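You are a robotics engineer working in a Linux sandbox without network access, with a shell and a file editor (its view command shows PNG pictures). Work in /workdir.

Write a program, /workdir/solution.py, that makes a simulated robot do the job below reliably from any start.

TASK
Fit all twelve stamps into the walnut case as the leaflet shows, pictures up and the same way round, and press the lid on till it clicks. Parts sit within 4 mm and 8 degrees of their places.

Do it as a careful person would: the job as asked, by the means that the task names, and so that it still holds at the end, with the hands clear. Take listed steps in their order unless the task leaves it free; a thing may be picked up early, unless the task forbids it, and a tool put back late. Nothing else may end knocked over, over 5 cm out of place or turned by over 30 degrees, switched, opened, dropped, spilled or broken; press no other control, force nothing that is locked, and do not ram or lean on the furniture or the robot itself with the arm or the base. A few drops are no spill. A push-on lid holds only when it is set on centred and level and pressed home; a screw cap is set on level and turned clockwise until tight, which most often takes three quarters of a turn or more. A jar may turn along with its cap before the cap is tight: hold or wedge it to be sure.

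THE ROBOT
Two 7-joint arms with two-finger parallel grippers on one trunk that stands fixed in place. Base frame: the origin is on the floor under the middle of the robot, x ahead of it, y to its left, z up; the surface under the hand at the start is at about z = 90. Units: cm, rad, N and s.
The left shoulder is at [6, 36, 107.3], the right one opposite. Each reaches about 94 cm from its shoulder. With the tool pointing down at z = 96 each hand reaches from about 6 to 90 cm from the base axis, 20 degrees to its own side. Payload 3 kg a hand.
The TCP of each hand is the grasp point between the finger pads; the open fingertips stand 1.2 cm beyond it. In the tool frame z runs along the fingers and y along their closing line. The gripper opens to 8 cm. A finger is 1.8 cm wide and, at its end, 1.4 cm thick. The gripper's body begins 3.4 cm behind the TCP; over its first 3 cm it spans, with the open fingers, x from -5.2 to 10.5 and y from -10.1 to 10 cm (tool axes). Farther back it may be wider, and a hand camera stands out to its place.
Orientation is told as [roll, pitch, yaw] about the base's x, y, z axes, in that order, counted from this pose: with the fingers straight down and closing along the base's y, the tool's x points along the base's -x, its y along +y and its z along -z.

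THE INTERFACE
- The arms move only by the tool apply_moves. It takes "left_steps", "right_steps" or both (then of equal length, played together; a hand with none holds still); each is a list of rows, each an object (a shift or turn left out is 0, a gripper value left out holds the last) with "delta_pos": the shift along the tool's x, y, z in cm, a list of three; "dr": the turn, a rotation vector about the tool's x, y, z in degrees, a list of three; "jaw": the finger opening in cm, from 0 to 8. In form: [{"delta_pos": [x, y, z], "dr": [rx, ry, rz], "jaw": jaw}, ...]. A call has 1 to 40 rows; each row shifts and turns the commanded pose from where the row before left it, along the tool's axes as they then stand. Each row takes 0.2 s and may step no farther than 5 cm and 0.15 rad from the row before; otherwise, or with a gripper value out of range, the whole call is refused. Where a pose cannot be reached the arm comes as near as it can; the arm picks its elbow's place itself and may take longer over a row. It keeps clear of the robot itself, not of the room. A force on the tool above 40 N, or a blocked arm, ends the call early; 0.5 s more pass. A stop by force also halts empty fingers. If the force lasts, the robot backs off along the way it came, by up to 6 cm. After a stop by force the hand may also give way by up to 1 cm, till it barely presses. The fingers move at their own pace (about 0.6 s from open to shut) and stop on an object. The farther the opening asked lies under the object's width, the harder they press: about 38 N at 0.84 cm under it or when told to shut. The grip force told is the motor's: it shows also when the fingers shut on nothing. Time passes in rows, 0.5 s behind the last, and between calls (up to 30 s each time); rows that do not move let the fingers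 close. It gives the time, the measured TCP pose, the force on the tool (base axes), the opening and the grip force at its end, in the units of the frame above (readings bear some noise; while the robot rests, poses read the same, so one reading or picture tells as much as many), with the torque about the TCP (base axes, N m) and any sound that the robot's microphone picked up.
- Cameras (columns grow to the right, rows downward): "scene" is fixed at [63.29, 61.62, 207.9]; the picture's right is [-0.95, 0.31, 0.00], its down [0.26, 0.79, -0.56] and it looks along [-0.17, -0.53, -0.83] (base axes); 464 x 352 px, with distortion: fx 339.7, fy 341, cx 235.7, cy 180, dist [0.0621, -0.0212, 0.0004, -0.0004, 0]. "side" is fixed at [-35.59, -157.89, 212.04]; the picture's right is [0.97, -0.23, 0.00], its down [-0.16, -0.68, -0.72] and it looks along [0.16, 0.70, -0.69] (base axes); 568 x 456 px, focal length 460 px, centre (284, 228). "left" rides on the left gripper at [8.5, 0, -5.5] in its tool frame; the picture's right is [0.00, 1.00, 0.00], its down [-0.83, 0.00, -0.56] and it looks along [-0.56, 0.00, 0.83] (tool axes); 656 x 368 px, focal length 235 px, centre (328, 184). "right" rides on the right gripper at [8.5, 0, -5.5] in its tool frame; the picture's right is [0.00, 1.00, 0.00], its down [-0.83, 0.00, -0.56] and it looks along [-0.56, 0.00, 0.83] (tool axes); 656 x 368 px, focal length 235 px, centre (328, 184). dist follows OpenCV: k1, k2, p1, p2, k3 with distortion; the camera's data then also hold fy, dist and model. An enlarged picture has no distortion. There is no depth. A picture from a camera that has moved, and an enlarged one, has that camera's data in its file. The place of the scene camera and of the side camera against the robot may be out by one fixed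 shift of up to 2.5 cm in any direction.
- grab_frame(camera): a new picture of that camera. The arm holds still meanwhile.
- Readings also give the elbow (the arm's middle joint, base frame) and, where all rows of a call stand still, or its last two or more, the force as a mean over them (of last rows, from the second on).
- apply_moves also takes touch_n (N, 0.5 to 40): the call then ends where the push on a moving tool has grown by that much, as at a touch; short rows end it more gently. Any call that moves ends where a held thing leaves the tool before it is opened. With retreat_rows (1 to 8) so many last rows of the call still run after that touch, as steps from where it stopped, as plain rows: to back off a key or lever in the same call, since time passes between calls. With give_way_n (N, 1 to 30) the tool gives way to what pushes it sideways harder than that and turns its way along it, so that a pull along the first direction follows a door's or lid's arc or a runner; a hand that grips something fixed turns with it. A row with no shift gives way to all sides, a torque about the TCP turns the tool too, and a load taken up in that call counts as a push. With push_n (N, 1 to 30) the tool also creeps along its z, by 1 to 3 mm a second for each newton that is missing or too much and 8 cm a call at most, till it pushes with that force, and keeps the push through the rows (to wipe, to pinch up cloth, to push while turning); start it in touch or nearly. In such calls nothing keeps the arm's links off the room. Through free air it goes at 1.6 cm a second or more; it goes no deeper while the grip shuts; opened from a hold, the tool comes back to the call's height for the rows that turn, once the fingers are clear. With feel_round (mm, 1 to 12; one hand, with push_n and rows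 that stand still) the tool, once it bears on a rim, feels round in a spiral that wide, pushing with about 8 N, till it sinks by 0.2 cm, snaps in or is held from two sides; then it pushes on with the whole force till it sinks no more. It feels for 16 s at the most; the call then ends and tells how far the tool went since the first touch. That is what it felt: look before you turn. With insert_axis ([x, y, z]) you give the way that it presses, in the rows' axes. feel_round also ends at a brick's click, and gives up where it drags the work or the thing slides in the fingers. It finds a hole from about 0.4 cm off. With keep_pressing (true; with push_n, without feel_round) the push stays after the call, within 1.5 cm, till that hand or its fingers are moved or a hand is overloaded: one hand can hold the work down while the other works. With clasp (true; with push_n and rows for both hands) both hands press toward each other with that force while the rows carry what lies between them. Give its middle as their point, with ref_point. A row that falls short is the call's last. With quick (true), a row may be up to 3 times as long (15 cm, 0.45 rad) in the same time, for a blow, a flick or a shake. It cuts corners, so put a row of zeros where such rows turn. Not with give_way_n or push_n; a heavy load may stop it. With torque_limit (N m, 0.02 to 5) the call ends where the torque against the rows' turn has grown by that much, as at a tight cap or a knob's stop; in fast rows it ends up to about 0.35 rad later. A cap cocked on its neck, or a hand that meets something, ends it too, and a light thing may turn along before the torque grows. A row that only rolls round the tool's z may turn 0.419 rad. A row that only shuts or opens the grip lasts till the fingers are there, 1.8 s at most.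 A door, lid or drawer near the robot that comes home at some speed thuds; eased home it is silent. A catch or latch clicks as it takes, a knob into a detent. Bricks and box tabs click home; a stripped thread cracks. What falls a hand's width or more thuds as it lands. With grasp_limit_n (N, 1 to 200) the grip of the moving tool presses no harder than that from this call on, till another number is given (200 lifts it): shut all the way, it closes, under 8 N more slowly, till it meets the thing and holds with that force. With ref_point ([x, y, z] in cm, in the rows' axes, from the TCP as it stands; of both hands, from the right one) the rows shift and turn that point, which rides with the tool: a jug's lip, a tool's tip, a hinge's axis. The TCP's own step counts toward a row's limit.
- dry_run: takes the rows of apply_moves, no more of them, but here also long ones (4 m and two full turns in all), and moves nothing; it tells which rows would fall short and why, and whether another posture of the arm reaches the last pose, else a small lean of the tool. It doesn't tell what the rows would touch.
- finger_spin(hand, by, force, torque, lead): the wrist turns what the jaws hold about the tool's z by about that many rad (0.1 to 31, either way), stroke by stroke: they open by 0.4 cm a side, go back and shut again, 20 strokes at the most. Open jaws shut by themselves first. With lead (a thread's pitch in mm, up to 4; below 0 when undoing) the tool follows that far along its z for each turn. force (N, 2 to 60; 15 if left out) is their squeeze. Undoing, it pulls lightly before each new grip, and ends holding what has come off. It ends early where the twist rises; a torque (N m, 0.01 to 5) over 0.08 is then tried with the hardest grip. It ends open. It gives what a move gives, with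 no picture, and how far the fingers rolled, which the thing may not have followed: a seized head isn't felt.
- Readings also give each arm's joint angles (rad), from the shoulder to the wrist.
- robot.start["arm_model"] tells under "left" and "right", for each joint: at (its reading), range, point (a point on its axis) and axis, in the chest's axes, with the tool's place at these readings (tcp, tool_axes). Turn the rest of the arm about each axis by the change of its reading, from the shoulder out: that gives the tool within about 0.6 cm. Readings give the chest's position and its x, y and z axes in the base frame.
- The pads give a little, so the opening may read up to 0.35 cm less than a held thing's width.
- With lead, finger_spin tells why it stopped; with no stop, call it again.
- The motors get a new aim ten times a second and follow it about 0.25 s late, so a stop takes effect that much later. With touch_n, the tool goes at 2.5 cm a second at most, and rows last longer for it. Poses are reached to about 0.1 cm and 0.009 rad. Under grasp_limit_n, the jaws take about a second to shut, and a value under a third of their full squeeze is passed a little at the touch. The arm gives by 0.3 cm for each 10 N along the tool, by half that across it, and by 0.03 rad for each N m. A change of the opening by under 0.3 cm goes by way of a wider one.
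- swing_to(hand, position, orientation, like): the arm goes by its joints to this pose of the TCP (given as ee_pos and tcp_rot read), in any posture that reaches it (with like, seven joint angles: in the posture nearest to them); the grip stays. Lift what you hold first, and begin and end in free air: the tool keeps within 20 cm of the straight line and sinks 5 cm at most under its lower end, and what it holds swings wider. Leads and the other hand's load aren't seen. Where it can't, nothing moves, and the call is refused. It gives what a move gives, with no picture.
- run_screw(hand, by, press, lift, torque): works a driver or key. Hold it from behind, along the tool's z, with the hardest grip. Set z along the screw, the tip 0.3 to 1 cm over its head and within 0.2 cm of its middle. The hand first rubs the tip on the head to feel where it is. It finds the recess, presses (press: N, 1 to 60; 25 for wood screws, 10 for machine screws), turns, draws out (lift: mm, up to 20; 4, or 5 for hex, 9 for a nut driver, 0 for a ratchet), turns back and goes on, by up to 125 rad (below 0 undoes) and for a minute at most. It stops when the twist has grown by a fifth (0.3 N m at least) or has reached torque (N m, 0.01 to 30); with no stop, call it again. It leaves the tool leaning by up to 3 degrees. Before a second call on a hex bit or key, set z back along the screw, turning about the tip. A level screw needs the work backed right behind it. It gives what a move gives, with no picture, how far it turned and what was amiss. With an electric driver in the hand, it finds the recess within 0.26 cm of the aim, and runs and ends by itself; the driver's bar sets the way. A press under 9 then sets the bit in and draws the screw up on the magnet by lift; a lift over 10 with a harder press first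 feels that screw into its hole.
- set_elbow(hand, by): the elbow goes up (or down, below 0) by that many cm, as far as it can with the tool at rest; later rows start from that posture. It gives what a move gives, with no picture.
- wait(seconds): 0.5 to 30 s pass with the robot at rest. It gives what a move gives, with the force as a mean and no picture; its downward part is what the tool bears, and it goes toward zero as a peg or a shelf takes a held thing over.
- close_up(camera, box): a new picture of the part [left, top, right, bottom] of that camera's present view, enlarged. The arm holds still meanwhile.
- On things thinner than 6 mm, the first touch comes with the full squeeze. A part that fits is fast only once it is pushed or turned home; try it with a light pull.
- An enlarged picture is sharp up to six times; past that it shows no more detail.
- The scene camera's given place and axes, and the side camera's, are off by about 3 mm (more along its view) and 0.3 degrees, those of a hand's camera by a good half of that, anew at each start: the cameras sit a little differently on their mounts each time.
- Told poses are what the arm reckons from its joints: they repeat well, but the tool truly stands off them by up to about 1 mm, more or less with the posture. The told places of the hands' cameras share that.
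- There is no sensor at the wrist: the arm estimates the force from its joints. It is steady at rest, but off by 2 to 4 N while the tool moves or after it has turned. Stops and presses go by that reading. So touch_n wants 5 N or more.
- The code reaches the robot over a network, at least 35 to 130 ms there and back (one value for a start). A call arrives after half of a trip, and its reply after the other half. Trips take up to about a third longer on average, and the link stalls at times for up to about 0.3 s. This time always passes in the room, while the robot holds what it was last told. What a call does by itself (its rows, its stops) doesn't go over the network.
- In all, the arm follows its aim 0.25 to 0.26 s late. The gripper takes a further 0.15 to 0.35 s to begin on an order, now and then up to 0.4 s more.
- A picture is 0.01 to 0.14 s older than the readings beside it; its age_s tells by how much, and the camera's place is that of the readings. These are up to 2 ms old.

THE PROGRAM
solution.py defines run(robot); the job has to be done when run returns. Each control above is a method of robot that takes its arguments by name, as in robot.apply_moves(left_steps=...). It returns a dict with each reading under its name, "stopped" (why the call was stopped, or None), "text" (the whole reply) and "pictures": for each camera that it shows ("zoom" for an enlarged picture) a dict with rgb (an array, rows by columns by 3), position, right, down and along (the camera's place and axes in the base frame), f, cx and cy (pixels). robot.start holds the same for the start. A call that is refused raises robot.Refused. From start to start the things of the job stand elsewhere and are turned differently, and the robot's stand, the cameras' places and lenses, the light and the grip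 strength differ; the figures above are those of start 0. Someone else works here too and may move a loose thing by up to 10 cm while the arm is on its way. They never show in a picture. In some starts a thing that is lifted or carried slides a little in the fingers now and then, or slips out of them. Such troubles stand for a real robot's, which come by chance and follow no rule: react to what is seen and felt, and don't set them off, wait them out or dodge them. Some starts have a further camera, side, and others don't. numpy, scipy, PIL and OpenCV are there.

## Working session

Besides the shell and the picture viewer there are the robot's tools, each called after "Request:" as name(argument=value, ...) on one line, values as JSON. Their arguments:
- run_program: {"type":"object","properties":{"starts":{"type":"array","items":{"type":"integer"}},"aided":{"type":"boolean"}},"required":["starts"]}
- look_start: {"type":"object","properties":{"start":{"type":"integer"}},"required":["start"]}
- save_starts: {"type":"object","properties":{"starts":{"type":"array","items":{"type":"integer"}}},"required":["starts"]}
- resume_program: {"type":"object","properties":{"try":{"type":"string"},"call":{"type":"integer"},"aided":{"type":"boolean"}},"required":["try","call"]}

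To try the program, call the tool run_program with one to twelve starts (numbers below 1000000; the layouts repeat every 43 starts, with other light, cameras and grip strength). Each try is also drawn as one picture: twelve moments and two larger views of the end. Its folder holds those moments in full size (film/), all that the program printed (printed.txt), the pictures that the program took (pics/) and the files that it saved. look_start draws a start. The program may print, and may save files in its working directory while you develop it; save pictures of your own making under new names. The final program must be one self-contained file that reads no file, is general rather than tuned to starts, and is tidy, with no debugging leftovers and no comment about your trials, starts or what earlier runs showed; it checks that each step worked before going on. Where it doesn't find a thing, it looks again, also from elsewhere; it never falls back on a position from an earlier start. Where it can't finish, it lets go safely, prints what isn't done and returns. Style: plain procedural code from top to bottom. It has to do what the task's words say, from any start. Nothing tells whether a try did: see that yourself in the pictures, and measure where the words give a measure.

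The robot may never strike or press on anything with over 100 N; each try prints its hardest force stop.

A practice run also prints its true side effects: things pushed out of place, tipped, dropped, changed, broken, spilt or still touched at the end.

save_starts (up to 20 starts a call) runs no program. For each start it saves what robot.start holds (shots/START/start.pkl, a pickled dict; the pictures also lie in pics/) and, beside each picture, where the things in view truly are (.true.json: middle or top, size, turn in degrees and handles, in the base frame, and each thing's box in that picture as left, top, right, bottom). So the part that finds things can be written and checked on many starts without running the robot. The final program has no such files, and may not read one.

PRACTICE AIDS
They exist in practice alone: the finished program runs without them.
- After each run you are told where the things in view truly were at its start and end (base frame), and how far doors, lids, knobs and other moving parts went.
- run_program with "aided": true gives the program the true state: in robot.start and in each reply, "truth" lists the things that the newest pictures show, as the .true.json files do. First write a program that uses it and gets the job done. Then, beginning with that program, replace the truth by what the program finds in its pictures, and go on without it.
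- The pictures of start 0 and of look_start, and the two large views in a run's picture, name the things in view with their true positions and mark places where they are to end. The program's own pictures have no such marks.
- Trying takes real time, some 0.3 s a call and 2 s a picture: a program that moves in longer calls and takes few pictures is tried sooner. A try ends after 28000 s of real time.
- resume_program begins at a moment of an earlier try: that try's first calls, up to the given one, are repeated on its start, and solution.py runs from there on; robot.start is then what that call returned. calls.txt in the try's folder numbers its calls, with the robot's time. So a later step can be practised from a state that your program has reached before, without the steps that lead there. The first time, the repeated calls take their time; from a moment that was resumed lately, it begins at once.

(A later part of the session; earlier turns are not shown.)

Request:
run_program(starts=[0,2,8,10,11,24], aided=true)

```text
start 0: the program ran to its end; ended at 54 s after 56 calls; force stops 0; side effects: none; picture: runs/007_start0/film.png
truly, at the start (base frame, cm): walnut stamp case middle [76.0, 2.2, 91.0], turned -91.0 degrees; house stamp middle [61.2, 1.8, 91.3], turned -136.0 degrees; bird stamp middle [64.4, -18.9, 91.3], turned -135.0 degrees; leaf stamp middle [78.4, 18.0, 91.3], turned 146.0 degrees; toadstool stamp middle [69.0, 23.5, 91.3], turned 155.0 degrees; cat stamp middle [62.4, 23.6, 91.3], turned 15.0 degrees; tree stamp middle [81.1, -22.3, 91.3], turned 168.0 degrees; heart stamp middle [84.8, -12.1, 91.3], turned -55.0 degrees; star stamp middle [70.2, -15.0, 91.3], turned -91.0 degrees; flower stamp middle [76.2, -14.3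, 91.3], turned -170.0 degrees; cup stamp middle [68.8, 16.0, 91.3], turned -1.0 degrees; apple stamp middle [88.8, 22.9, 91.3], turned 148.0 degrees; cloud stamp middle [74.1, 31.7, 91.3], turned -5.0 degrees; stamp case lid middle [78.0, -45.2, 92.2], turned 176.0 degrees
truly, at the end (base frame, cm): walnut stamp case middle [76.0, 2.2, 91.0], turned -91.0 degrees; house stamp middle [61.2, 1.8, 91.3], turned -136.0 degrees; bird stamp middle [64.4, -18.9, 91.3], turned -135.0 degrees; leaf stamp middle [78.4, 18.0, 91.3], turned 146.0 degrees; toadstool stamp middle [69.0, 23.5, 91.3], turned 155.0 degrees; cat stamp middle [62.4, 23.6, 91.3], turned 15.0 degrees; tree stamp middle [81.1, -22.3, 91.3], turned 168.0 degrees; heart stamp middle [84.8, -12.1, 91.3], turned -55.0 degrees; star stamp middle [70.2, -15.0, 91.3], turned -91.0 degrees; flower stamp middle [76.2, -14.3, 91.3], turned -170.0 degrees; cup stamp middle [68.8, 16.0, 91.3], turned -1.0 degrees; apple stamp middle [88.8, 22.9, 91.3], turned 148.0 degrees; cloud stamp middle [74.1, 31.7, 91.3], turned -5.0 degrees; stamp case lid middle [78.0, -45.2, 92.2], turned 176.0 degrees; pen barrel middle [75.0, -62.0, 95.5], turned -90.0 degrees; pen parts block middle [75.0, -68.0, 92.2], turned -90.0 degrees

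start 2: the program ran to its end; ended at 49 s after 56 calls; force stops 0; side effects: none; picture: runs/007_start2/film.png
truly, at the start (base frame, cm): walnut stamp case middle [74.1, -2.7, 91.0], turned -92.0 degrees; house stamp middle [59.6, -12.1, 91.3], turned 91.0 degrees; bird stamp middle [63.8, 7.9, 91.3], turned 175.0 degrees; leaf stamp middle [83.5, 23.3, 91.3], turned 67.0 degrees; toadstool stamp middle [64.1, -3.9, 91.3], turned -31.0 degrees; cat stamp middle [63.1, 19.8, 91.3], turned -124.0 degrees; tree stamp middle [60.1, -20.5, 91.3], turned -2.0 degrees; heart stamp middle [69.7, -15.4, 91.3], turned -136.0 degrees; star stamp middle [69.6, -23.9, 91.3], turned 129.0 degrees; flower stamp middle [76.1, -24.3, 91.3], turned 21.0 degrees; cup stamp middle [71.1, 13.9, 91.3], turned 32.0 degrees; apple stamp middle [76.7, 20.7, 91.3], turned 149.0 degrees; cloud stamp middle [70.1, 24.1, 91.3], turned 157.0 degrees; stamp case lid middle [68.2, -42.0, 92.2], turned -58.0 degrees
truly, at the end (base frame, cm): walnut stamp case middle [74.1, -2.7, 91.0], turned -92.0 degrees; house stamp middle [59.6, -12.1, 91.3], turned 91.0 degrees; bird stamp middle [63.8, 7.9, 91.3], turned 175.0 degrees; leaf stamp middle [83.5, 23.3, 91.3], turned 67.0 degrees; toadstool stamp middle [64.1, -3.9, 91.3], turned -31.0 degrees; cat stamp middle [63.1, 19.8, 91.3], turned -124.0 degrees; tree stamp middle [60.1, -20.5, 91.3], turned -2.0 degrees; heart stamp middle [69.7, -15.4, 91.3], turned -136.0 degrees; star stamp middle [69.6, -23.9, 91.3], turned 129.0 degrees; flower stamp middle [76.1, -24.3, 91.3], turned 21.0 degrees; cup stamp middle [71.1, 13.9, 91.3], turned 32.0 degrees; apple stamp middle [76.7, 20.7, 91.3], turned 149.0 degrees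; cloud stamp middle [70.1, 24.1, 91.3], turned 157.0 degrees; stamp case lid middle [68.2, -42.0, 92.2], turned -58.0 degrees; pen barrel middle [75.0, -67.0, 95.5], turned -90.0 degrees; pen parts block middle [75.0, -73.0, 92.2], turned -90.0 degrees

start 8: the program ran to its end; ended at 54 s after 56 calls; force stops 0; side effects: none; picture: runs/007_start8/film.png
truly, at the start (base frame, cm): walnut stamp case middle [75.9, -2.4, 91.0], turned -91.0 degrees; house stamp middle [60.2, -25.4, 91.3], turned 128.0 degrees; bird stamp middle [65.3, -8.7, 91.3], turned -58.0 degrees; leaf stamp middle [61.7, 22.9, 91.3], turned -77.0 degrees; toadstool stamp middle [77.4, -15.3, 91.3], turned 73.0 degrees; cat stamp middle [66.0, 14.4, 91.3], turned -88.0 degrees; tree stamp middle [65.5, -34.1, 91.3], turned 66.0 degrees; heart stamp middle [62.8, -16.9, 91.3], turned -68.0 degrees; star stamp middle [72.2, -20.7, 91.3], turned 163.0 degrees; flower stamp middle [79.7, -24.0, 91.3], turned 77.0 degrees; cup stamp middle [73.7, 16.0, 91.3], turned -73.0 degrees; apple stamp middle [61.6, 6.5, 91.3], turned -100.0 degrees; cloud stamp middle [83.4, 12.0, 91.3], turned 3.0 degrees; stamp case lid middle [71.4, -50.4, 92.2], turned 49.0 degrees
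truly, at the end (base frame, cm): walnut stamp case middle [75.9, -2.4, 91.0], turned -91.0 degrees; house stamp middle [60.2, -25.4, 91.3], turned 128.0 degrees; bird stamp middle [65.3, -8.7, 91.3], turned -58.0 degrees; leaf stamp middle [61.7, 22.9, 91.3], turned -77.0 degrees; toadstool stamp middle [77.4, -15.3, 91.3], turned 73.0 degrees; cat stamp middle [66.0, 14.4, 91.3], turned -88.0 degrees; tree stamp middle [65.5, -34.1, 91.3], turned 66.0 degrees; heart stamp middle [62.8, -16.9, 91.3], turned -68.0 degrees; star stamp middle [72.2, -20.7, 91.3], turned 163.0 degrees; flower stamp middle [79.7, -24.0, 91.3], turned 77.0 degrees; cup stamp middle [73.7, 16.0, 91.3], turned -73.0 degrees; apple stamp middle [61.6, 6.5, 91.3], turned -100.0 degrees; cloud stamp middle [83.4, 12.0, 91.3], turned 3.0 degrees; stamp case lid middle [71.4, -50.4, 92.2], turned 49.0 degrees; pen barrel middle [75.0, -67.0, 95.5], turned -90.0 degrees

start 10: the program ran to its end; ended at 54 s after 54 calls; force stops 0; side effects: none; picture: runs/007_start10/film.png
truly, at the start (base frame, cm): walnut stamp case middle [75.6, 10.1, 91.0], turned -85.0 degrees; house stamp middle [63.5, 7.2, 91.3], turned 93.0 degrees; bird stamp middle [75.7, -3.3, 91.3], turned 83.0 degrees; leaf stamp middle [67.4, 38.8, 91.3], turned -74.0 degrees; toadstool stamp middle [59.1, 0.0, 91.3], turned -96.0 degrees; cat stamp middle [80.8, 38.5, 91.3], turned 21.0 degrees; tree stamp middle [62.7, -15.9, 91.3], turned 28.0 degrees; heart stamp middle [64.7, 16.0, 91.3], turned 174.0 degrees; star stamp middle [70.0, -10.4, 91.3], turned -50.0 degrees; flower stamp middle [60.8, -7.8, 91.3], turned -127.0 degrees; cup stamp middle [72.6, 25.9, 91.3], turned 73.0 degrees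; apple stamp middle [60.6, 36.0, 91.3], turned -154.0 degrees; cloud stamp middle [61.7, 22.7, 91.3], turned 33.0 degrees; stamp case lid middle [74.4, -32.3, 92.2], turned -97.0 degrees; pen barrel middle [75.0, -52.0, 95.5], turned -90.0 degrees
truly, at the end (base frame, cm): walnut stamp case middle [75.6, 10.1, 91.0], turned -85.0 degrees; house stamp middle [63.5, 7.2, 91.3], turned 93.0 degrees; bird stamp middle [75.7, -3.3, 91.3], turned 83.0 degrees; leaf stamp middle [67.4, 38.8, 91.3], turned -74.0 degrees; toadstool stamp middle [59.1, 0.0, 91.3], turned -96.0 degrees; cat stamp middle [80.8, 38.5, 91.3], turned 21.0 degrees; tree stamp middle [62.7, -15.9, 91.3], turned 28.0 degrees; heart stamp middle [64.7, 16.0, 91.3], turned 174.0 degrees; star stamp middle [70.0, -10.4, 91.3], turned -50.0 degrees; flower stamp middle [60.8, -7.8, 91.3], turned -127.0 degrees; cup stamp middle [72.6, 25.9, 91.3], turned 73.0 degrees; apple stamp middle [60.6, 36.0, 91.3], turned -154.0 degrees; cloud stamp middle [61.7, 22.7, 91.3], turned 33.0 degrees; stamp case lid middle [74.4, -32.3, 92.2], turned -97.0 degrees; pen barrel middle [75.0, -52.0, 95.5], turned -90.0 degrees; ink refill middle [75.0, -64.0, 96.7], turned -90.0 degrees

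start 11: the program ran to its end; ended at 60 s after 56 calls; force stops 0; side effects: none; picture: runs/007_start11/film.png
truly, at the start (base frame, cm): walnut stamp case middle [75.7, 5.6, 91.0], turned -176.0 degrees; house stamp middle [77.0, -18.0, 91.3], turned 10.0 degrees; bird stamp middle [79.3, -34.2, 91.3], turned -39.0 degrees; leaf stamp middle [73.7, 16.1, 91.3], turned -30.0 degrees; toadstool stamp middle [62.2, 18.0, 91.3], turned -53.0 degrees; cat stamp middle [60.7, 4.4, 91.3], turned 54.0 degrees; tree stamp middle [64.8, -24.0, 91.3], turned 139.0 degrees; heart stamp middle [74.3, -7.0, 91.3], turned 21.0 degrees; star stamp middle [84.8, -8.8, 91.3], turned 179.0 degrees; flower stamp middle [59.6, -4.3, 91.3], turned -24.0 degrees; cup stamp middle [85.0, 17.2, 91.3], turned 150.0 degrees; apple stamp middle [74.7, 29.5, 91.3], turned 44.0 degrees; cloud stamp middle [66.8, -15.0, 91.3], turned 169.0 degrees; stamp case lid middle [64.7, -40.8, 92.2], turned 85.0 degrees
truly, at the end (base frame, cm): walnut stamp case middle [75.7, 5.6, 91.0], turned -176.0 degrees; house stamp middle [77.0, -18.0, 91.3], turned 10.0 degrees; bird stamp middle [79.3, -34.2, 91.3], turned -39.0 degrees; leaf stamp middle [73.7, 16.1, 91.3], turned -30.0 degrees; toadstool stamp middle [62.2, 18.0, 91.3], turned -53.0 degrees; cat stamp middle [60.7, 4.4, 91.3], turned 54.0 degrees; tree stamp middle [64.8, -24.0, 91.3], turned 139.0 degrees; heart stamp middle [74.3, -7.0, 91.3], turned 21.0 degrees; star stamp middle [84.8, -8.8, 91.3], turned 179.0 degrees; flower stamp middle [59.6, -4.3, 91.3], turned -24.0 degrees; cup stamp middle [85.0, 17.2, 91.3], turned 150.0 degrees; apple stamp middle [74.7, 29.5, 91.3], turned 44.0 degrees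; cloud stamp middle [66.8, -15.0, 91.3], turned 169.0 degrees; stamp case lid middle [64.7, -40.8, 92.2], turned 85.0 degrees; pen barrel middle [75.0, -62.0, 95.5], turned -90.0 degrees; pen parts block middle [75.0, -68.0, 92.2], turned -90.0 degrees

start 24: the program ran to its end; ended at 57 s after 56 calls; force stops 0; side effects: none; picture: runs/007_start24/film.png
truly, at the start (base frame, cm): walnut stamp case middle [79.0, -4.0, 91.0], turned -88.0 degrees; house stamp middle [61.5, -26.7, 91.3], turned 173.0 degrees; bird stamp middle [68.7, -1.1, 91.3], turned 65.0 degrees; leaf stamp middle [74.5, 16.6, 91.3], turned 153.0 degrees; toadstool stamp middle [58.9, -2.6, 91.3], turned 73.0 degrees; cat stamp middle [74.7, 9.3, 91.3], turned -177.0 degrees; tree stamp middle [75.9, -28.3, 91.3], turned -121.0 degrees; heart stamp middle [75.7, -18.1, 91.3], turned 91.0 degrees; star stamp middle [82.9, -26.0, 91.3], turned 41.0 degrees; flower stamp middle [80.9, -17.7, 91.3], turned -164.0 degrees; cup stamp middle [66.0, 6.5, 91.3], turned -102.0 degrees; apple stamp middle [66.8, 19.9, 91.3], turned 62.0 degrees; cloud stamp middle [60.9, -8.2, 91.3], turned -27.0 degrees; stamp case lid middle [86.5, -44.0, 92.2], turned 126.0 degrees
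truly, at the end (base frame, cm): walnut stamp case middle [79.0, -4.0, 91.0], turned -88.0 degrees; house stamp middle [61.5, -26.7, 91.3], turned 173.0 degrees; bird stamp middle [68.7, -1.1, 91.3], turned 65.0 degrees; leaf stamp middle [74.5, 16.6, 91.3], turned 153.0 degrees; toadstool stamp middle [58.9, -2.6, 91.3], turned 73.0 degrees; cat stamp middle [74.7, 9.3, 91.3], turned -177.0 degrees; tree stamp middle [75.9, -28.3, 91.3], turned -121.0 degrees; heart stamp middle [75.7, -18.1, 91.3], turned 91.0 degrees; star stamp middle [82.9, -26.0, 91.3], turned 41.0 degrees; flower stamp middle [80.9, -17.7, 91.3], turned -164.0 degrees; cup stamp middle [66.0, 6.5, 91.3], turned -102.0 degrees; apple stamp middle [66.8, 19.9, 91.3], turned 62.0 degrees; cloud stamp middle [60.9, -8.2, 91.3], turned -27.0 degrees; stamp case lid middle [86.5, -44.0, 92.2], turned 126.0 degrees; pen barrel middle [75.0, -67.0, 95.5], turned -90.0 degrees
```

```bash
cd /workdir; cat > dev/data.py <<'E'
import pickle,glob,numpy as np,cv2
from scipy.spatial.transform import Rotation as Rot
np.set_printoptions(precision=3,suppress=True,linewidth=200)
def logs(): return {f.split('/')[-2]:pickle.load(open(f,'rb')) for f in sorted(glob.glob('/workdir/runs/007_*/log.pkl'))}
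def proj(pic,P):
    d=np.asarray(P,float)-pic['position']; z=d@pic['along']
    return np.stack([pic['cx']+pic['f']*(d@pic['right'])/z,pic['cy']+pic['f']*(d@pic['down'])/z],-1)-0.5
def rect(pic,c,yaw,hw,hh,s):
    X,Y=np.meshgrid(np.arange(-round(hw*s),round(hw*s)+1)/s,-np.arange(-round(hh*s),round(hh*s)+1)/s)
    P=np.stack([X,Y,0*X],-1)@Rot.from_euler('z',yaw).as_matrix().T+c
    u=proj(pic,P).astype('f')
    return cv2.remap(pic['rgb'],u[...,0],u[...,1],cv2.INTER_CUBIC)
def tile(ims,cols,out='/tmp/m.png'):
    h=max(i.shape[0] for i in ims); w=max(i.shape[1] for i in ims)
    W=np.zeros((h*((len(ims)+cols-1)//cols),w*cols,3),np.uint8)
    for k,i in enumerate(ims): W[k//cols*h:k//cols*h+i.shape[0],k%cols*w:k%cols*w+i.shape[1]]=i
    cv2.imwrite(out,W[...,::-1])
E
cd dev; python3 - <<'E'
from data import *
L=logs()
l=L['007_start11']
ims=[e[3]['rgb'][:,120:536] for e in l if e[0]=='walnut stamp case corner']
ims+=[e[3]['rgb'][:,120:536] for e in l if e[0]=='stamp case lid corner'][4:][::-1][:4]
tile(ims,4)
E
```

```text
(no output)
```

View /tmp/m.png

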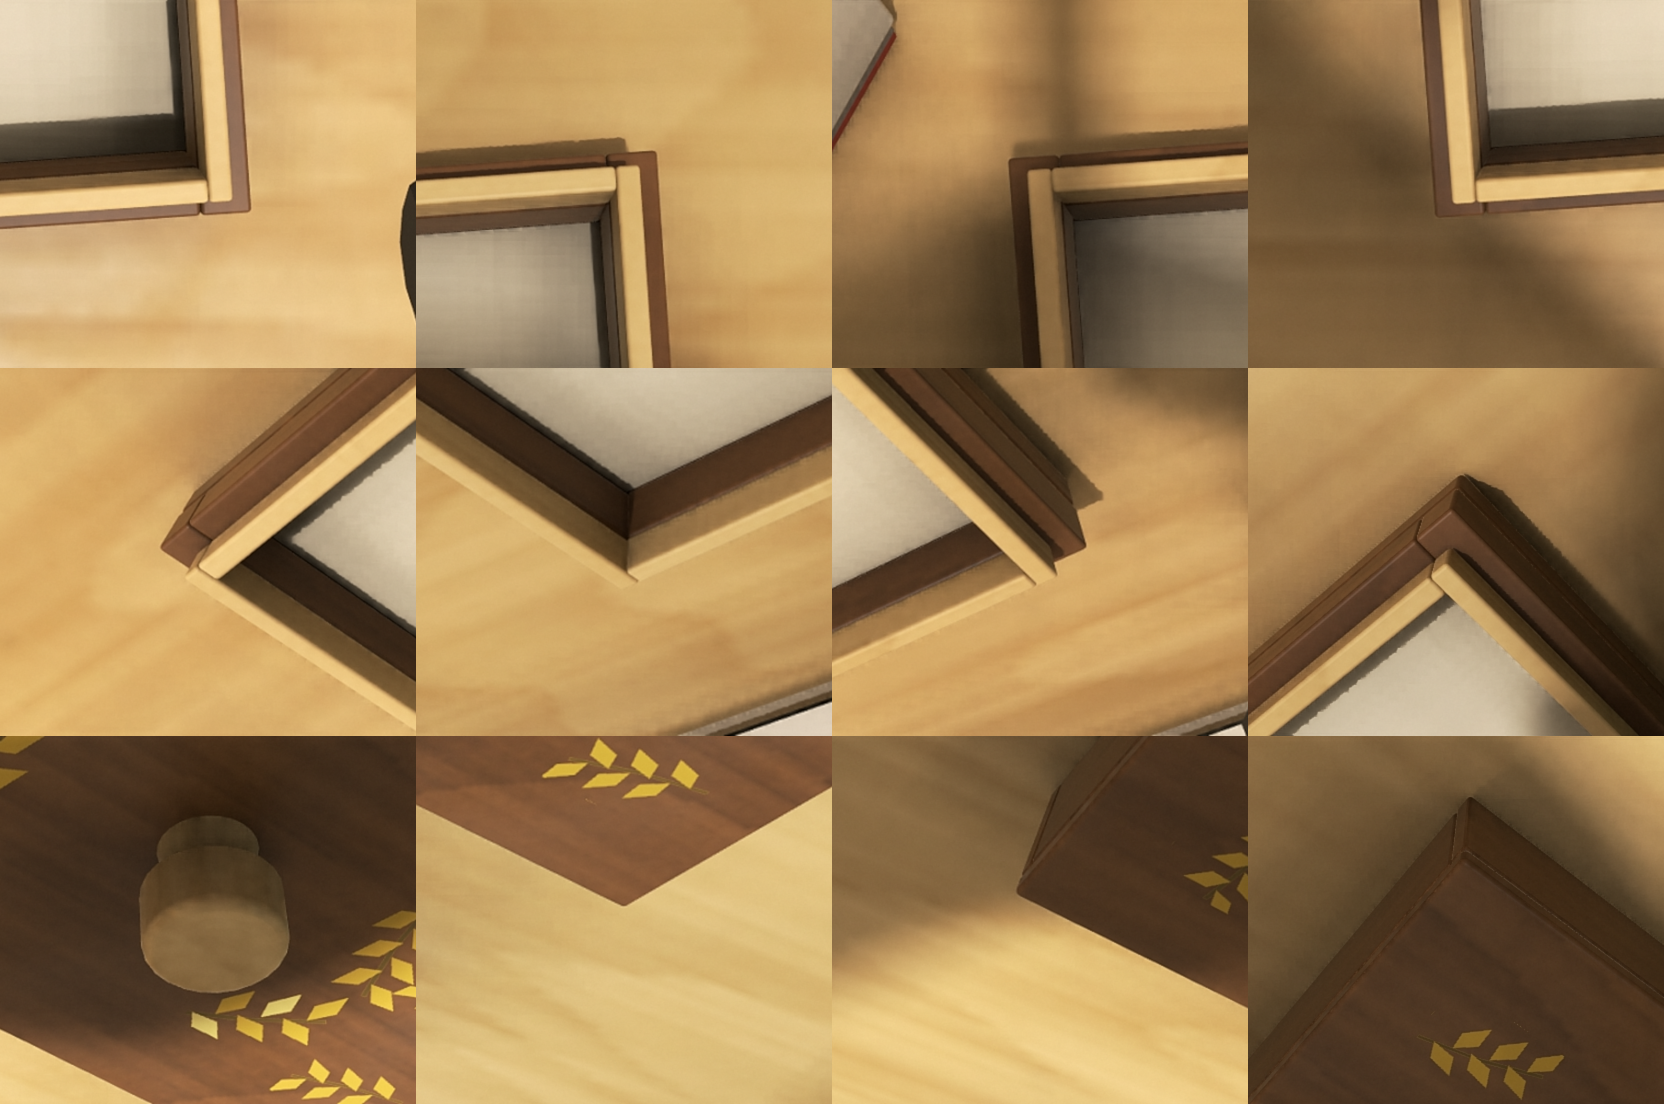

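```bash
cd /workdir/dev; cat > tex.py <<'E'
from data import *
from scipy.optimize import least_squares
from scipy.ndimage import map_coordinates, gaussian_filter1d
L=logs()
names='house bird leaf toadstool cat tree heart star flower cup apple cloud'.split()
def sil(pic,c,yaw,W,H):
    x=np.array([c[0],c[1],yaw,W-.1,H-.1])
    def pts(x):
        t=np.linspace(-.85,.85,25);o=np.ones(25)
        P=np.r_[np.c_[t,o],np.c_[t,-o],np.c_[o,t],np.c_[-o,t]]*x[3:5]/2
        N=np.repeat([[0,1],[0,-1],[1,0],[-1,0]],25,0)
        R=Rot.from_euler('z',x[2]).as_matrix()[:,:2]
        P=P@R.T+[x[0],x[1],92.52];N=N@R.T
        return P,N
    for rng in (.45,.2,.08):
        P,N=pts(x); s=np.arange(-rng,rng,.005)
        Q=P[:,None]+s[:,None]*N[:,None]; u=proj(pic,Q).astype('f')
        pr=cv2.remap(pic['rgb'].astype('f'),u[...,0],u[...,1],cv2.INTER_CUBIC)
        if rng>.1:
            lg=np.log(np.maximum(pr,0)+12); f=lg-.75*lg.mean(2,keepdims=True)
        else: f=pr
        g=np.linalg.norm(gaussian_filter1d(f,3,axis=1,order=1),axis=2)
        E=Q[np.arange(100),g.argmax(1)]
        ok=((pic['position']-P)*N).sum(1)<0.3
        def res(x):
            P,N=pts(x); return np.r_[((E-P)*N).sum(1)[ok],(x[3:5]-[W-.1,H-.1])*.3]
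        x=least_squares(res,x,loss='soft_l1',f_scale=.01).x
    return x,ok.mean(),np.median(abs(res(x)))
T={}
for n in names:
    out=[]
    for k,l in L.items():
        for e in l:
            if e[0]==n+' stamp':
                t=e[2][e[0]];W,H=np.round(t['size'][:2])
                x,ok,r=sil(e[3],t['centre'],np.radians(t['yaw']),W,H)
                sc=(x[3]-x[4])/(W-H) if W!=H else np.nan
                print(n,k[9:],e[1],'d',x[:2]-t['centre'][:2],'%.1f'%(np.degrees(x[2])-t['yaw']),x[3:],'scale %.4f gap %.3f'%(sc,W-x[3]/sc),ok,'%.4f'%r)
                out.append((k,e[1],x,ok,e[3],W,H))
    T[n]=out
pickle.dump(T,open('/tmp/T.pkl','wb'))
E
python3 tex.py | awk 'NR%1==0' | cut -c1-100
```

```text
house 0 left d [ 0.208 -0.259] 0.5 [5.837 3.788] scale 1.0244 gap 0.302 1.0 0.0068
house 10 left d [ 0.05  -0.075] -0.5 [5.901 3.623] scale 1.1393 gap 0.820 1.0 0.0033
house 11 right d [-0.09   0.201] 0.6 [5.816 3.572] scale 1.1222 gap 0.817 1.0 0.0039
house 2 right d [-0.133 -0.353] -0.4 [5.868 3.561] scale 1.1532 gap 0.912 1.0 0.0037
house 24 right d [-0.163 -0.027] 0.6 [5.78  3.563] scale 1.1082 gap 0.785 1.0 0.0046
house 8 right d [ 0.029 -0.198] -0.8 [5.923 3.601] scale 1.1611 gap 0.899 1.0 0.0078
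bird 0 right d [-0.111 -0.228] 0.2 [3.92  3.618] scale nan gap nan 1.0 0.0032
bird 10 right d [-0.303 -0.091] -0.1 [3.915 3.814] scale nan gap nan 1.0 0.0021
bird 11 right d [-0.003  0.232] 0.2 [3.838 3.57 ] scale nan gap nan 1.0 0.0028
bird 2 left d [-0.007 -0.142] -0.4 [3.931 3.641] scale nan gap nan 1.0 0.0040
bird 24 right d [-0.24   0.183] 0.2 [3.849 3.753] scale nan gap nan 1.0 0.0019
bird 8 right d [0.186 0.008] -0.8 [3.947 3.663] scale nan gap nan 1.0 0.0030
leaf 0 left d [ 0.121 -0.358] 0.5 [5.855 1.796] scale 1.0148 gap 0.230 1.0 0.0027
leaf 10 left d [ 0.284 -0.006] 0.4 [5.822 1.625] scale 1.0492 gap 0.451 1.0 0.0054
leaf 11 left d [0.112 0.054] 0.2 [5.897 1.631] scale 1.0664 gap 0.470 1.0 0.0004
leaf 2 left d [0.049 0.047] -0.6 [5.947 1.627] scale 1.0799 gap 0.493 1.0 0.0039
leaf 24 left d [ 0.003 -0.222] -0.1 [5.771 1.772] scale 0.9997 gap 0.227 1.0 0.0021
leaf 8 left d [0.141 0.306] 0.8 [5.783 1.619] scale 1.0410 gap 0.445 1.0 0.0054
toadstool 0 left d [ 0.168 -0.347] -0.6 [1.831 3.61 ] scale 0.8896 gap -0.058 1.0 0.0061
toadstool 11 left d [0.128 0.013] -0.1 [1.855 3.616] scale 0.8808 gap -0.106 1.0 0.0034
toadstool 2 right d [ 0.138 -0.141] -0.3 [1.886 3.625] scale 0.8692 gap -0.170 1.0 0.0021
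toadstool 24 right d [-0.017  0.16 ] 0.3 [1.83  3.253] scale 0.7112 gap -0.574 1.0 0.0043
toadstool 8 right d [-0.023  0.087] 0.2 [1.924 3.619] scale 0.8474 gap -0.270 1.0 0.0047
cat 0 left d [ 0.16  -0.102] -0.3 [3.906 3.623] scale nan gap nan 1.0 0.0026
cat 10 left d [0.074 0.1  ] -0.0 [3.924 3.642] scale nan gap nan 1.0 0.0027
cat 11 left d [-0.071  0.048] -0.4 [3.925 3.637] scale nan gap nan 1.0 0.0024
cat 2 left d [ 0.049 -0.05 ] 0.0 [3.927 3.645] scale nan gap nan 1.0 0.0016
cat 24 left d [ 0.032 -0.329] -0.1 [3.84  3.565] scale nan gap nan 1.0 0.0031
cat 8 left d [0.019 0.326] 0.0 [3.902 3.622] scale nan gap nan 1.0 0.0025
tree 0 right d [-0.185 -0.2  ] 0.0 [1.929 5.814] scale 0.9715 gap 0.015 1.0 0.0032
tree 10 right d [-0.355 -0.042] 0.0 [1.923 5.629] scale 0.9265 gap -0.076 1.0 0.0026
tree 11 right d [-0.108  0.016] 0.6 [1.884 5.526] scale 0.9104 gap -0.070 1.0 0.0019
tree 2 right d [ 0.017 -0.16 ] 0.1 [1.861 5.61 ] scale 0.9373 gap 0.014 1.0 0.0025
tree 24 right d [-0.105  0.089] 0.3 [1.9   5.545] scale 0.9114 gap -0.084 1.0 0.0032
tree 8 right d [-0.219 -0.079] -0.1 [1.945 5.377] scale 0.8581 gap -0.266 1.0 0.0027
heart 0 right d [-0.12  -0.158] 0.1 [3.914 1.921] scale 0.9961 gap 0.071 1.0 0.0021
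heart 10 left d [ 0.183 -0.029] -0.4 [3.92  1.922] scale 0.9990 gap 0.077 1.0 0.0016
heart 11 right d [-0.069  0.132] 0.5 [3.845 1.779] scale 1.0330 gap 0.278 1.0 0.0029
heart 2 right d [ 0.019 -0.275] -0.3 [3.915 1.922] scale 0.9962 gap 0.070 1.0 0.0031
heart 24 right d [-0.224  0.108] 0.4 [3.85  1.892] scale 0.9787 gap 0.067 1.0 0.0026
heart 8 right d [ 0.07  -0.028] -0.7 [3.96  1.943] scale 1.0081 gap 0.072 1.0 0.0037
star 0 right d [ 0.03  -0.215] 0.4 [3.916 1.641] scale 1.1375 gap 0.557 1.0 0.0030
star 10 right d [-0.225 -0.027] -0.3 [3.915 1.64 ] scale 1.1376 gap 0.558 1.0 0.0025
star 11 right d [-0.037 -0.017] -0.2 [3.842 1.598] scale 1.1219 gap 0.575 1.0 0.0031
star 2 right d [-0.033 -0.373] -0.0 [3.867 1.806] scale 1.0307 gap 0.248 1.0 0.0048
star 24 right d [-0.283  0.203] 0.5 [3.854 1.787] scale 1.0335 gap 0.271 1.0 0.0044
star 8 right d [ 0.007 -0.203] -0.2 [3.9   1.645] scale 1.1276 gap 0.541 1.0 0.0037
flower 0 right d [-0.034 -0.276] -0.3 [3.946 3.659] scale nan gap nan 1.0 0.0028
flower 10 right d [-0.161 -0.278] -0.1 [3.922 3.64 ] scale nan gap nan 1.0 0.0028
flower 11 right d [0.011 0.217] 0.4 [3.841 3.561] scale nan gap nan 1.0 0.0028
flower 2 right d [-0.018 -0.125] 0.3 [3.913 3.628] scale nan gap nan 1.0 0.0027
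flower 24 right d [-0.1   0.05] 0.6 [3.811 3.573] scale nan gap nan 1.0 0.0022
flower 8 right d [-0.056  0.068] 0.2 [3.961 3.617] scale nan gap nan 1.0 0.0037
cup 0 left d [ 0.07  -0.172] -0.0 [5.861 3.609] scale 1.1261 gap 0.795 1.0 0.0029
cup 10 left d [ 0.002 -0.026] -0.5 [5.915 3.638] scale 1.1388 gap 0.806 1.0 0.0029
cup 11 left d [-0.042 -0.241] 0.2 [5.916 3.641] scale 1.1379 gap 0.801 1.0 0.0022
cup 2 left d [-0.03   0.079] -0.6 [5.892 3.65 ] scale 1.1211 gap 0.745 1.0 0.0026
cup 24 left d [ 0.058 -0.176] -0.3 [5.795 3.734] scale 1.0306 gap 0.377 1.0 0.0015
cup 8 left d [0.069 0.333] 0.1 [5.88  3.791] scale 1.0443 gap 0.370 1.0 0.0021
apple 0 left d [ 0.246 -0.168] 0.3 [3.893 1.908] scale 0.9926 gap 0.078 1.0 0.0026
apple 10 left d [0.191 0.003] -0.6 [3.874 1.922] scale 0.9759 gap 0.030 1.0 0.0040
apple 11 left d [ 0.065 -0.139] -0.8 [3.888 1.876] scale 1.0057 gap 0.134 1.0 0.0124
apple 2 left d [-0.014 -0.135] -0.2 [3.926 1.811] scale 1.0572 gap 0.287 1.0 0.0082
apple 24 left d [-0.012 -0.191] 0.1 [3.851 1.885] scale 0.9831 gap 0.083 1.0 0.0052
apple 8 left d [-0.122  0.289] 0.2 [3.89  1.908] scale 0.9909 gap 0.074 1.0 0.0040
cloud 0 left d [ 0.224 -0.249] 0.4 [3.877 1.799] scale 1.0395 gap 0.270 1.0 0.0035
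cloud 10 left d [0.081 0.092] 0.3 [3.811 1.618] scale 1.0963 gap 0.524 1.0 0.0029
cloud 11 right d [-0.087 -0.034] 0.2 [3.829 1.592] scale 1.1186 gap 0.577 1.0 0.0017
cloud 2 left d [ 0.042 -0.111] -0.2 [3.872 1.774] scale 1.0488 gap 0.308 1.0 0.0041
cloud 24 right d [-0.119  0.26 ] 0.6 [3.694 1.589] scale 1.0524 gap 0.490 1.0 0.0015
cloud 8 left d [-0.008  0.256] -0.1 [3.865 1.792] scale 1.0366 gap 0.271 1.0 0.0027
```

```bash
cd /workdir/dev; cat > tex2.py <<'E'
from data import *
from scipy.ndimage import gaussian_filter1d
T=pickle.load(open('/tmp/T.pkl','rb'))
S=200; A={}; ims=[]
for n,out in T.items():
    W,H=out[0][5:7]; R=[]
    for k,h,x,ok,pic,_,_ in out:
        up=np.array([-np.sin(x[2]),np.cos(x[2]),0])
        c=np.array([x[0],x[1],92.52])+up*(x[4]/2-(H-.08)/2)
        R.append(rect(pic,c,x[2],W/2+.3,H/2+.3,S).astype('f'))
    m=np.zeros(R[0].shape[:2],np.uint8); m[84:-84,84:-84]=1
    ref=R[0]
    for it in range(2):
        al=[]
        for r in R:
            M=np.eye(2,3,dtype='f')
            ch=1 if n=='cat' else 2
            for g in (41,5): cc,M=cv2.findTransformECC(ref[...,ch].copy(),r[...,ch].copy(),M,cv2.MOTION_AFFINE,(3,60,1e-6),m,g)
            a=cv2.warpAffine(r,M,m.shape[::-1],flags=cv2.INTER_LINEAR|cv2.WARP_INVERSE_MAP,borderMode=cv2.BORDER_REPLICATE); al.append(a)
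        ref=np.mean(al,0)
    # outline of the mean
    e=[];sl=[]
    for k in range(4):
        a=np.rot90(ref,k); w=a.shape[1]; ee=[]
        for seg in (slice(100,w//2),slice(w//2,w-100)):
            p=a[40:82,seg].mean(1); p=np.log(p+10); p=p-.7*p.mean(1,keepdims=True)
            g=np.linalg.norm(gaussian_filter1d(p,1.5,axis=0,order=1),axis=1); i=g.argmax(); 
            ww=np.maximum(g-.5*g[i],0)*(abs(np.arange(42)-i)<6); ee.append(((a.shape[0]-1)/2-40-(ww*np.arange(42)).sum()/ww.sum())/S)
        e.append(np.mean(ee)); sl.append((ee[1]-ee[0])/((w/2-100)/S))
    print(n,'top right bottom left',np.array(e),'size %.3f %.3f'%(e[1]+e[3],e[0]+e[2]),np.degrees(sl))
    A[n]=(ref,e,sl,W,H); ims.append(cv2.resize(ref,None,fx=.4,fy=.4,interpolation=cv2.INTER_AREA).clip(0,255).astype('u1'))
pickle.dump(A,open('A.pkl','wb'))
tile([np.rot90(i) if i.shape[0]>i.shape[1] else i for i in [ims[j] for j in (0,9,1,4,8,2,5,3,6,7,10,11)]],4)
E
python3 tex2.py
```

```text
house top right bottom left [1.945 2.928 1.916 2.916] size 5.844 3.861 [-0.002  0.017 -0.022  0.001]
bird top right bottom left [1.968 1.961 1.945 1.945] size 3.906 3.913 [-0.032 -0.099 -0.378  0.027]
leaf top right bottom left [0.957 2.921 0.935 2.937] size 5.858 1.892 [-0.052  0.009 -0.042  0.069]
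toadstool top right bottom left [1.958 0.939 1.926 0.945] size 1.883 3.884 [0.592 0.388 0.617 0.32 ]
cat top right bottom left [1.967 1.935 1.939 1.971] size 3.905 3.906 [-0.024  0.006 -0.867 -0.456]
tree top right bottom left [2.958 0.97  2.942 0.96 ] size 1.930 5.900 [-0.02  -0.002 -0.187  0.047]
heart top right bottom left [0.965 1.959 0.966 1.963] size 3.922 1.932 [-0.013  0.07  -0.     0.033]
star top right bottom left [0.958 1.966 0.98  1.965] size 3.931 1.938 [-0.005  0.242  0.002 -0.176]
flower top right bottom left [1.938 1.96  1.906 1.953] size 3.913 3.844 [ 0.023  0.029 -0.005  0.084]
cup top right bottom left [1.967 2.944 1.935 2.959] size 5.903 3.901 [ 0.011 -0.104 -0.006 -0.157]
apple top right bottom left [0.963 1.944 0.951 1.95 ] size 3.894 1.914 [-0.168  0.094  0.078 -0.133]
cloud top right bottom left [0.954 1.936 0.928 1.93 ] size 3.866 1.882 [-0.226 -0.35  -0.176 -0.284]
```

View /tmp/m.png

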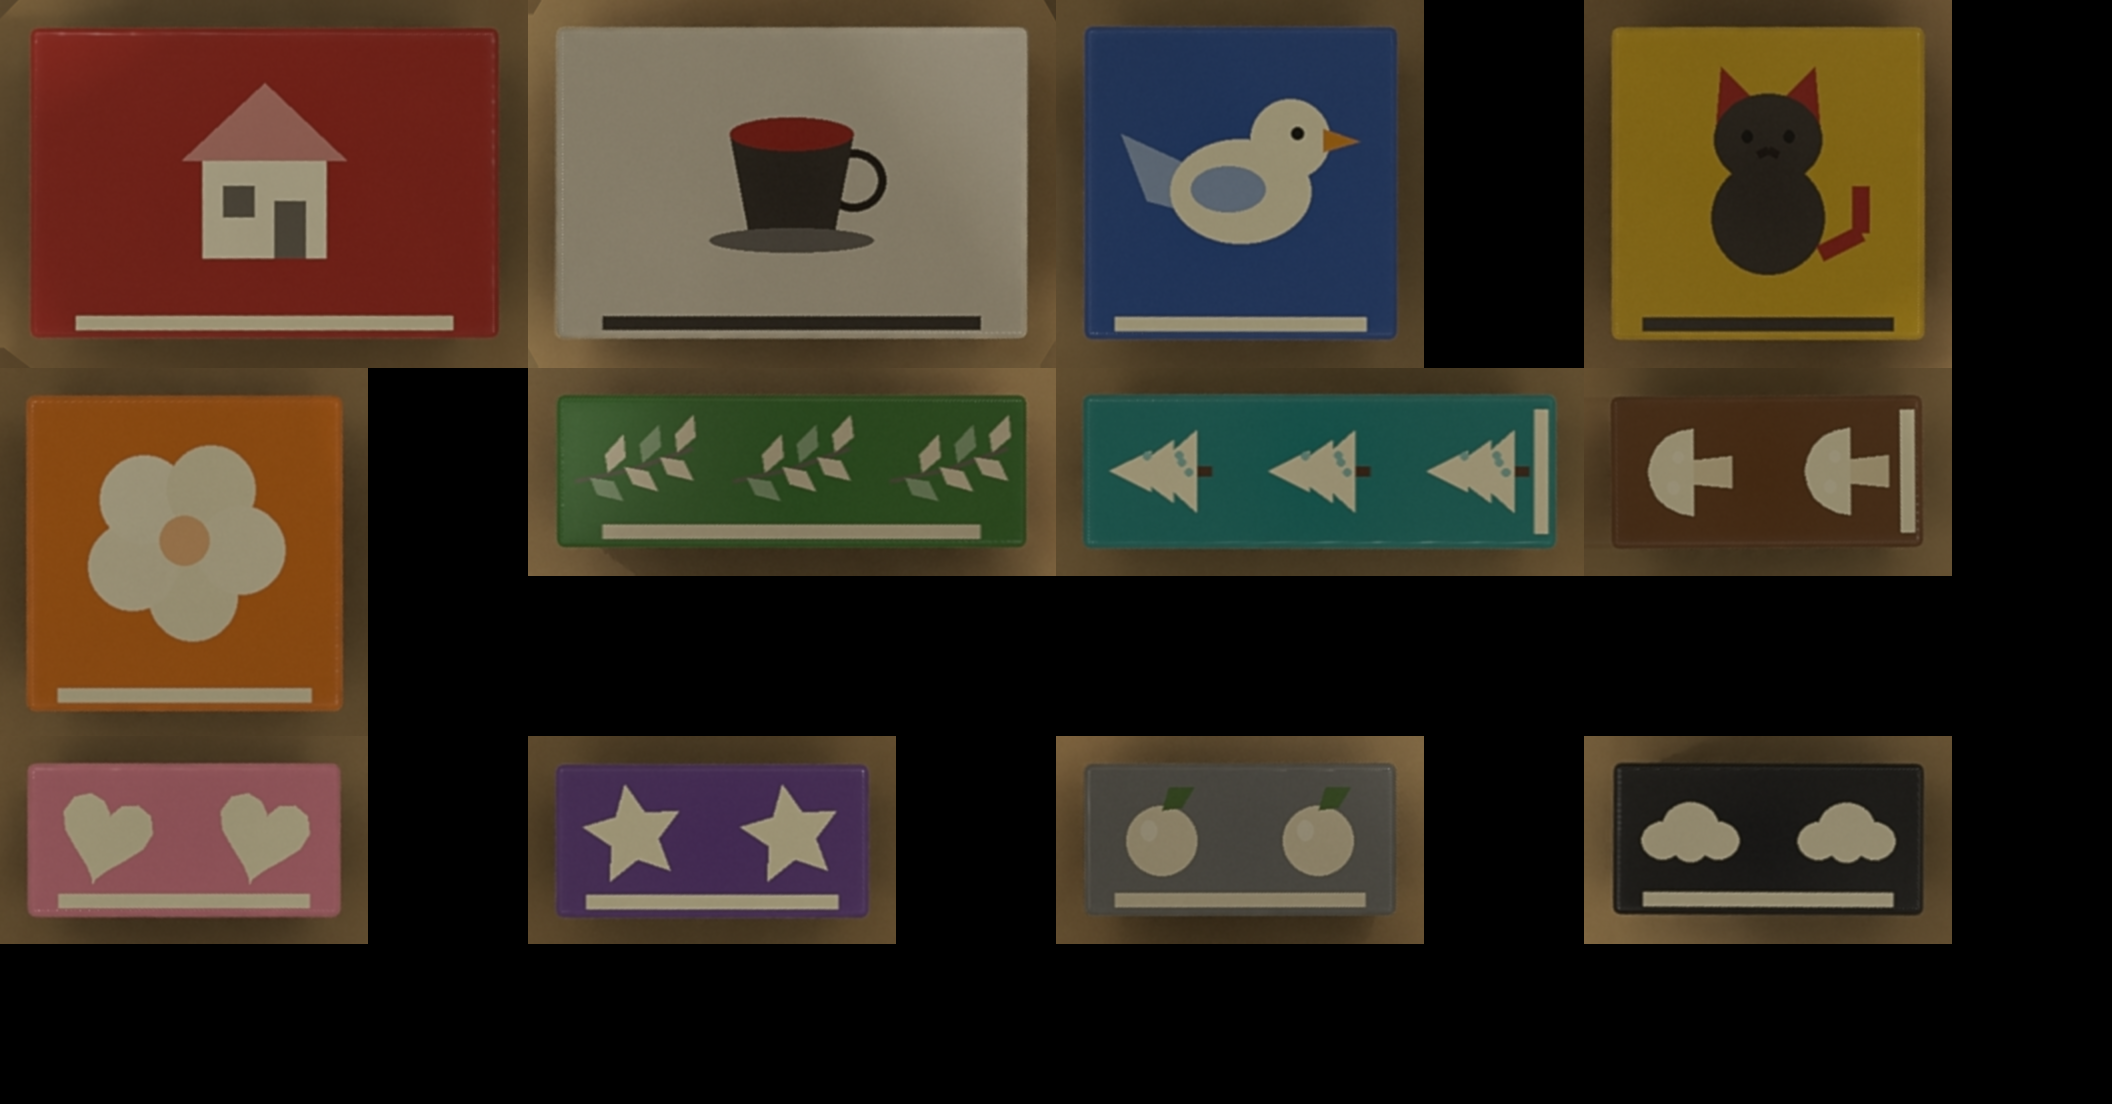

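```bash
cd /workdir/dev; cat > prim.py <<'E'
from data import *
from scipy.optimize import least_squares
from scipy.ndimage import gaussian_filter1d
A=pickle.load(open('A.pkl','rb'))
G={
'house':((264,184),[('cream',[202,155,327,155,327,259,202,259]),('rose',[265,83,348,161,182,161]),('slate',[223,186,255,186,255,217,223,217]),('slate',[274,201,306,201,306,259,274,259])]),
'cup':((792,184),[('dark',[854,181,33,32]),('body',[854,181,24,23]),('dark',[730,136,854,136,835,234,749,234]),('red',[792,134,62,17]),('slate',[792,240,83,13])]),
'bird':((1240,184),[('sky',[1121,134,1194,168,1184,211,1146,201]),('cream',[1241,191,71,53]),('cream',[1290,137,39,38]),('sky',[1228,189,38,23]),('amber',[1323,129,1361,141,1323,153])]),
'cat':((1768,184),[('red',[1721,66,1755,99,1717,124]),('red',[1815,66,1781,99,1819,124]),('red',[1816,247,1852,229,1852,186,1869,186,1869,238,1824,262]),('dark',[1768,218,57,57]),('dark',[1768,139,54,46])]),
'flower':((184,552),[('cream',[144,499,44,44]),('cream',[211,489,44,44]),('cream',[241,550,44,44]),('cream',[193,597,44,44]),('cream',[132,566,44,44]),('peach',[184,541,25,25])]),
'leaf':((792,472),[('cream',[782,434,783,456,763,473,762,452]),('cream',[851,415,854,437,835,454,832,433]),('cream',[781,466,805,471,816,492,792,486]),('cream',[817,457,842,461,852,481,828,477]),('sage',[817,425,818,447,797,463,797,441]),('sage',[746,477,770,481,781,501,756,497])]),
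'tree':((1320,472),[('cream',[1269,471,1313,449,1311,455,1334,440,1331,450,1356,430,1356,513,1331,493,1334,503,1311,487,1313,493])]),
'toadstool':((1689,472),[('cream',[1694,429,1694,459,1732,456,1732,489,1694,486,1694,516,1671,510,1654,494,1648,473,1654,451,1671,435])]),
'heart':((105,840),[('cream',[93,883,80,858,65,834,63,812,74,797,92,793,104,805,108,817,124,806,143,807,153,826,149,843,112,867])]),
'star':((633,840),[('cream',[625,785,643,812,679,811,659,838,671,871,637,861,610,882,612,848,583,828,617,817])]),
'apple':((1161,840),[('cream',[1162,841,36,35]),('green',[1168,788,1194,787,1182,809,1162,810])]),
'cloud':((1690,840),[('cream',[1690,828,28,27]),('cream',[1662,841,21,19]),('cream',[1718,841,21,19]),('cream',[1690,845,18,17])]),
}
def outline(p,n=None):
    p=np.asarray(p,float)
    if len(p)==4:
        a=np.linspace(0,2*np.pi,60,endpoint=False); N=np.c_[np.cos(a)*p[3],np.sin(a)*p[2]]
        return p[:2]+np.c_[np.cos(a),np.sin(a)]*p[2:],N/np.linalg.norm(N,axis=1,keepdims=True)
    v=p.reshape(-1,2);d=np.roll(v,-1,0)-v; t=np.linspace(.15,.85,10)
    N=np.c_[d[:,1],-d[:,0]]/np.linalg.norm(d,axis=1,keepdims=True)
    return (v[:,None]+t[:,None]*d[:,None]).reshape(-1,2),np.repeat(N,10,0)
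RES={};COL={}
for n,(c,pr) in G.items():
    ref,e,sl,W,H=A[n]; c=np.array(c); tall=H>W
    P=[]
    for col,p in pr:
        p=np.array(p,float).reshape(-1,2); q=(p-c)/80*[1,-1]
        if tall: q=np.c_[q[:,1],-q[:,0]]
        if len(p)==2: q[1]=p[1]/80
        P.append((col,q.ravel()))
    k=int(max(W,H)/2) if min(W,H)==2 else 1
    ink='dark' if n in('cat','cup') else 'cream'
    x0=np.r_[0,-H/2+.23,0,.4*(W-.06),.09,(0,1.97) if tall else (1.97,0),np.concatenate([p for _,p in P])]
    def shapes(x):
        R=np.array([[np.cos(x[2]),-np.sin(x[2])],[np.sin(x[2]),np.cos(x[2])]])
        out=[(ink,((np.array([[1,1],[-1,1],[-1,-1],[1,-1]])*x[3:5])@R.T+x[:2]).ravel())]
        for j in range(k):
            i=7;o=(j-(k-1)/2)*x[5:7]
            for col,p in P:
                q=x[i:i+len(p)].reshape(-1,2).copy(); i+=len(p)
                if len(q)==2:q[0]+=o
                else:q+=o
                out.append((col,q.ravel()))
        return out
    hh,ww=ref.shape[:2]
    px=lambda Q:(Q*[200,-200]+[(ww-1)/2,(hh-1)/2])
    x=x0.copy()
    for rng in (.08,.05,.04,.03):
        sh=shapes(x); names=['body']+sorted({c for c,_ in sh}-{'body'}); lab=np.zeros((hh,ww),'u1')
        for col,p in sh: cv2.fillPoly(lab,[np.round(px(outline(p)[0] if len(p)==4 else p.reshape(-1,2))*16).astype('i')],names.index(col),shift=4)
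        inner=np.zeros_like(lab,bool); inner[80:-70,80:-80]=1
        cols=np.array([np.median(ref[(lab==i)&inner],0) for i in range(len(names))])
        Q,N=map(np.vstack,zip(*[outline(p) for _,p in sh]))
        g=lambda Q:lab[tuple(np.round(px(Q)).astype(int).T[::-1])]
        dc=cols[g(Q+.02*N)]-cols[g(Q-.02*N)]
        ok=(np.linalg.norm(dc,axis=1)>20)&(g(Q+.008*N)!=g(Q-.008*N))
        s=np.arange(-rng,rng+.001,.002); U=px(Q[:,None]+s[:,None]*N[:,None]).astype('f')
        prf=(cv2.remap(ref,U[...,0],U[...,1],cv2.INTER_CUBIC)*dc[:,None]).sum(2)
        gr=gaussian_filter1d(prf,5,axis=1,order=1); E=Q+s[gr.argmax(1)][:,None]*N
        def res(x):
            Q,N=map(np.vstack,zip(*[outline(p) for _,p in shapes(x)]))
            return np.r_[((E-Q)*N).sum(1)[ok],(x-x0)*.05]
        r=least_squares(res,x,loss='soft_l1',f_scale=.005); x=r.x
    RES[n]=(x,P,k,W,H,e,sl); COL[n]=dict(zip(names,np.round(cols).astype(int).tolist()))
    print(n,'bar c',x[:2],'rot %.2f len/.8 %.3f th %.3f'%(np.degrees(x[2]),x[3]*2/.8,2*x[4]),'span',x[5:7]*k if k>1 else '','sil %.3f %.3f c %.3f top-bar %.3f'%(e[1]+e[3],e[0]+e[2],(e[1]-e[3])/2,e[0]-x[1]),'rms %.4f'%np.sqrt(np.mean(r.fun**2)),COL[n])
pickle.dump((RES,COL),open('prim.pkl','wb'))
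E
python3 prim.py
```

```text
house bar c [ 0.005 -1.736] rot -0.02 len/.8 5.902 th 0.182 span  sil 5.844 3.861 c 0.006 top-bar 3.681 rms 0.0009 {'body': [110, 34, 25], 'cream': [158, 150, 124], 'rose': [138, 91, 80], 'slate': [72, 66, 54]}
cup bar c [-0.006 -1.737] rot 0.01 len/.8 5.907 th 0.172 span  sil 5.903 3.901 c -0.008 top-bar 3.704 rms 0.0018 {'body': [133, 124, 105], 'dark': [37, 32, 25], 'red': [96, 27, 19], 'slate': [66, 61, 52]}
bird bar c [ 0.007 -1.75 ] rot -0.07 len/.8 3.942 th 0.183 span  sil 3.906 3.913 c 0.008 top-bar 3.718 rms 0.0017 {'body': [34, 53, 88], 'amber': [133, 85, 31], 'cream': [151, 142, 114], 'sky': [91, 101, 114]}
cat bar c [-0.    -1.752] rot -0.01 len/.8 3.929 th 0.176 span  sil 3.905 3.906 c -0.018 top-bar 3.719 rms 0.0018 {'body': [128, 101, 22], 'dark': [38, 33, 26], 'red': [97, 30, 20]}
flower bar c [ 0.006 -1.791] rot 0.02 len/.8 3.972 th 0.184 span  sil 3.913 3.844 c 0.004 top-bar 3.729 rms 0.0013 {'body': [136, 73, 17], 'cream': [152, 143, 115], 'peach': [147, 112, 73]}
leaf bar c [-0.009 -0.744] rot -0.02 len/.8 5.909 th 0.181 span [ 5.903 -0.001] sil 5.858 1.892 c -0.008 top-bar 1.701 rms 0.0025 {'body': [45, 72, 33], 'cream': [138, 128, 103], 'sage': [91, 106, 75]}
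tree bar c [ 0.002 -2.763] rot -0.06 len/.8 1.949 th 0.178 span [0.004 5.948] sil 1.930 5.900 c 0.005 top-bar 5.722 rms 0.0029 {'body': [28, 82, 73], 'cream': [152, 144, 115]}
toadstool bar c [ 0.009 -1.742] rot 0.42 len/.8 1.926 th 0.184 span [-0.024  3.919] sil 1.883 3.884 c -0.003 top-bar 3.701 rms 0.0025 {'body': [69, 44, 22], 'cream': [148, 139, 111]}
heart bar c [-0.001 -0.761] rot 0.02 len/.8 3.933 th 0.180 span [3.924 0.   ] sil 3.922 1.932 c -0.002 top-bar 1.726 rms 0.0033 {'body': [141, 83, 87], 'cream': [154, 145, 117]}
star bar c [ 0.001 -0.774] rot -0.00 len/.8 3.947 th 0.184 span [ 3.936 -0.   ] sil 3.931 1.938 c 0.001 top-bar 1.731 rms 0.0016 {'body': [68, 45, 83], 'cream': [156, 147, 117]}
apple bar c [-0.    -0.748] rot 0.07 len/.8 3.920 th 0.182 span [3.911 0.003] sil 3.894 1.914 c -0.003 top-bar 1.711 rms 0.0020 {'body': [72, 70, 63], 'cream': [138, 128, 102], 'green': [52, 66, 33]}
cloud bar c [ 0.    -0.742] rot -0.23 len/.8 3.915 th 0.183 span [ 3.905 -0.014] sil 3.866 1.882 c 0.003 top-bar 1.697 rms 0.0019 {'body': [29, 28, 25], 'cream': [147, 138, 111]}
```

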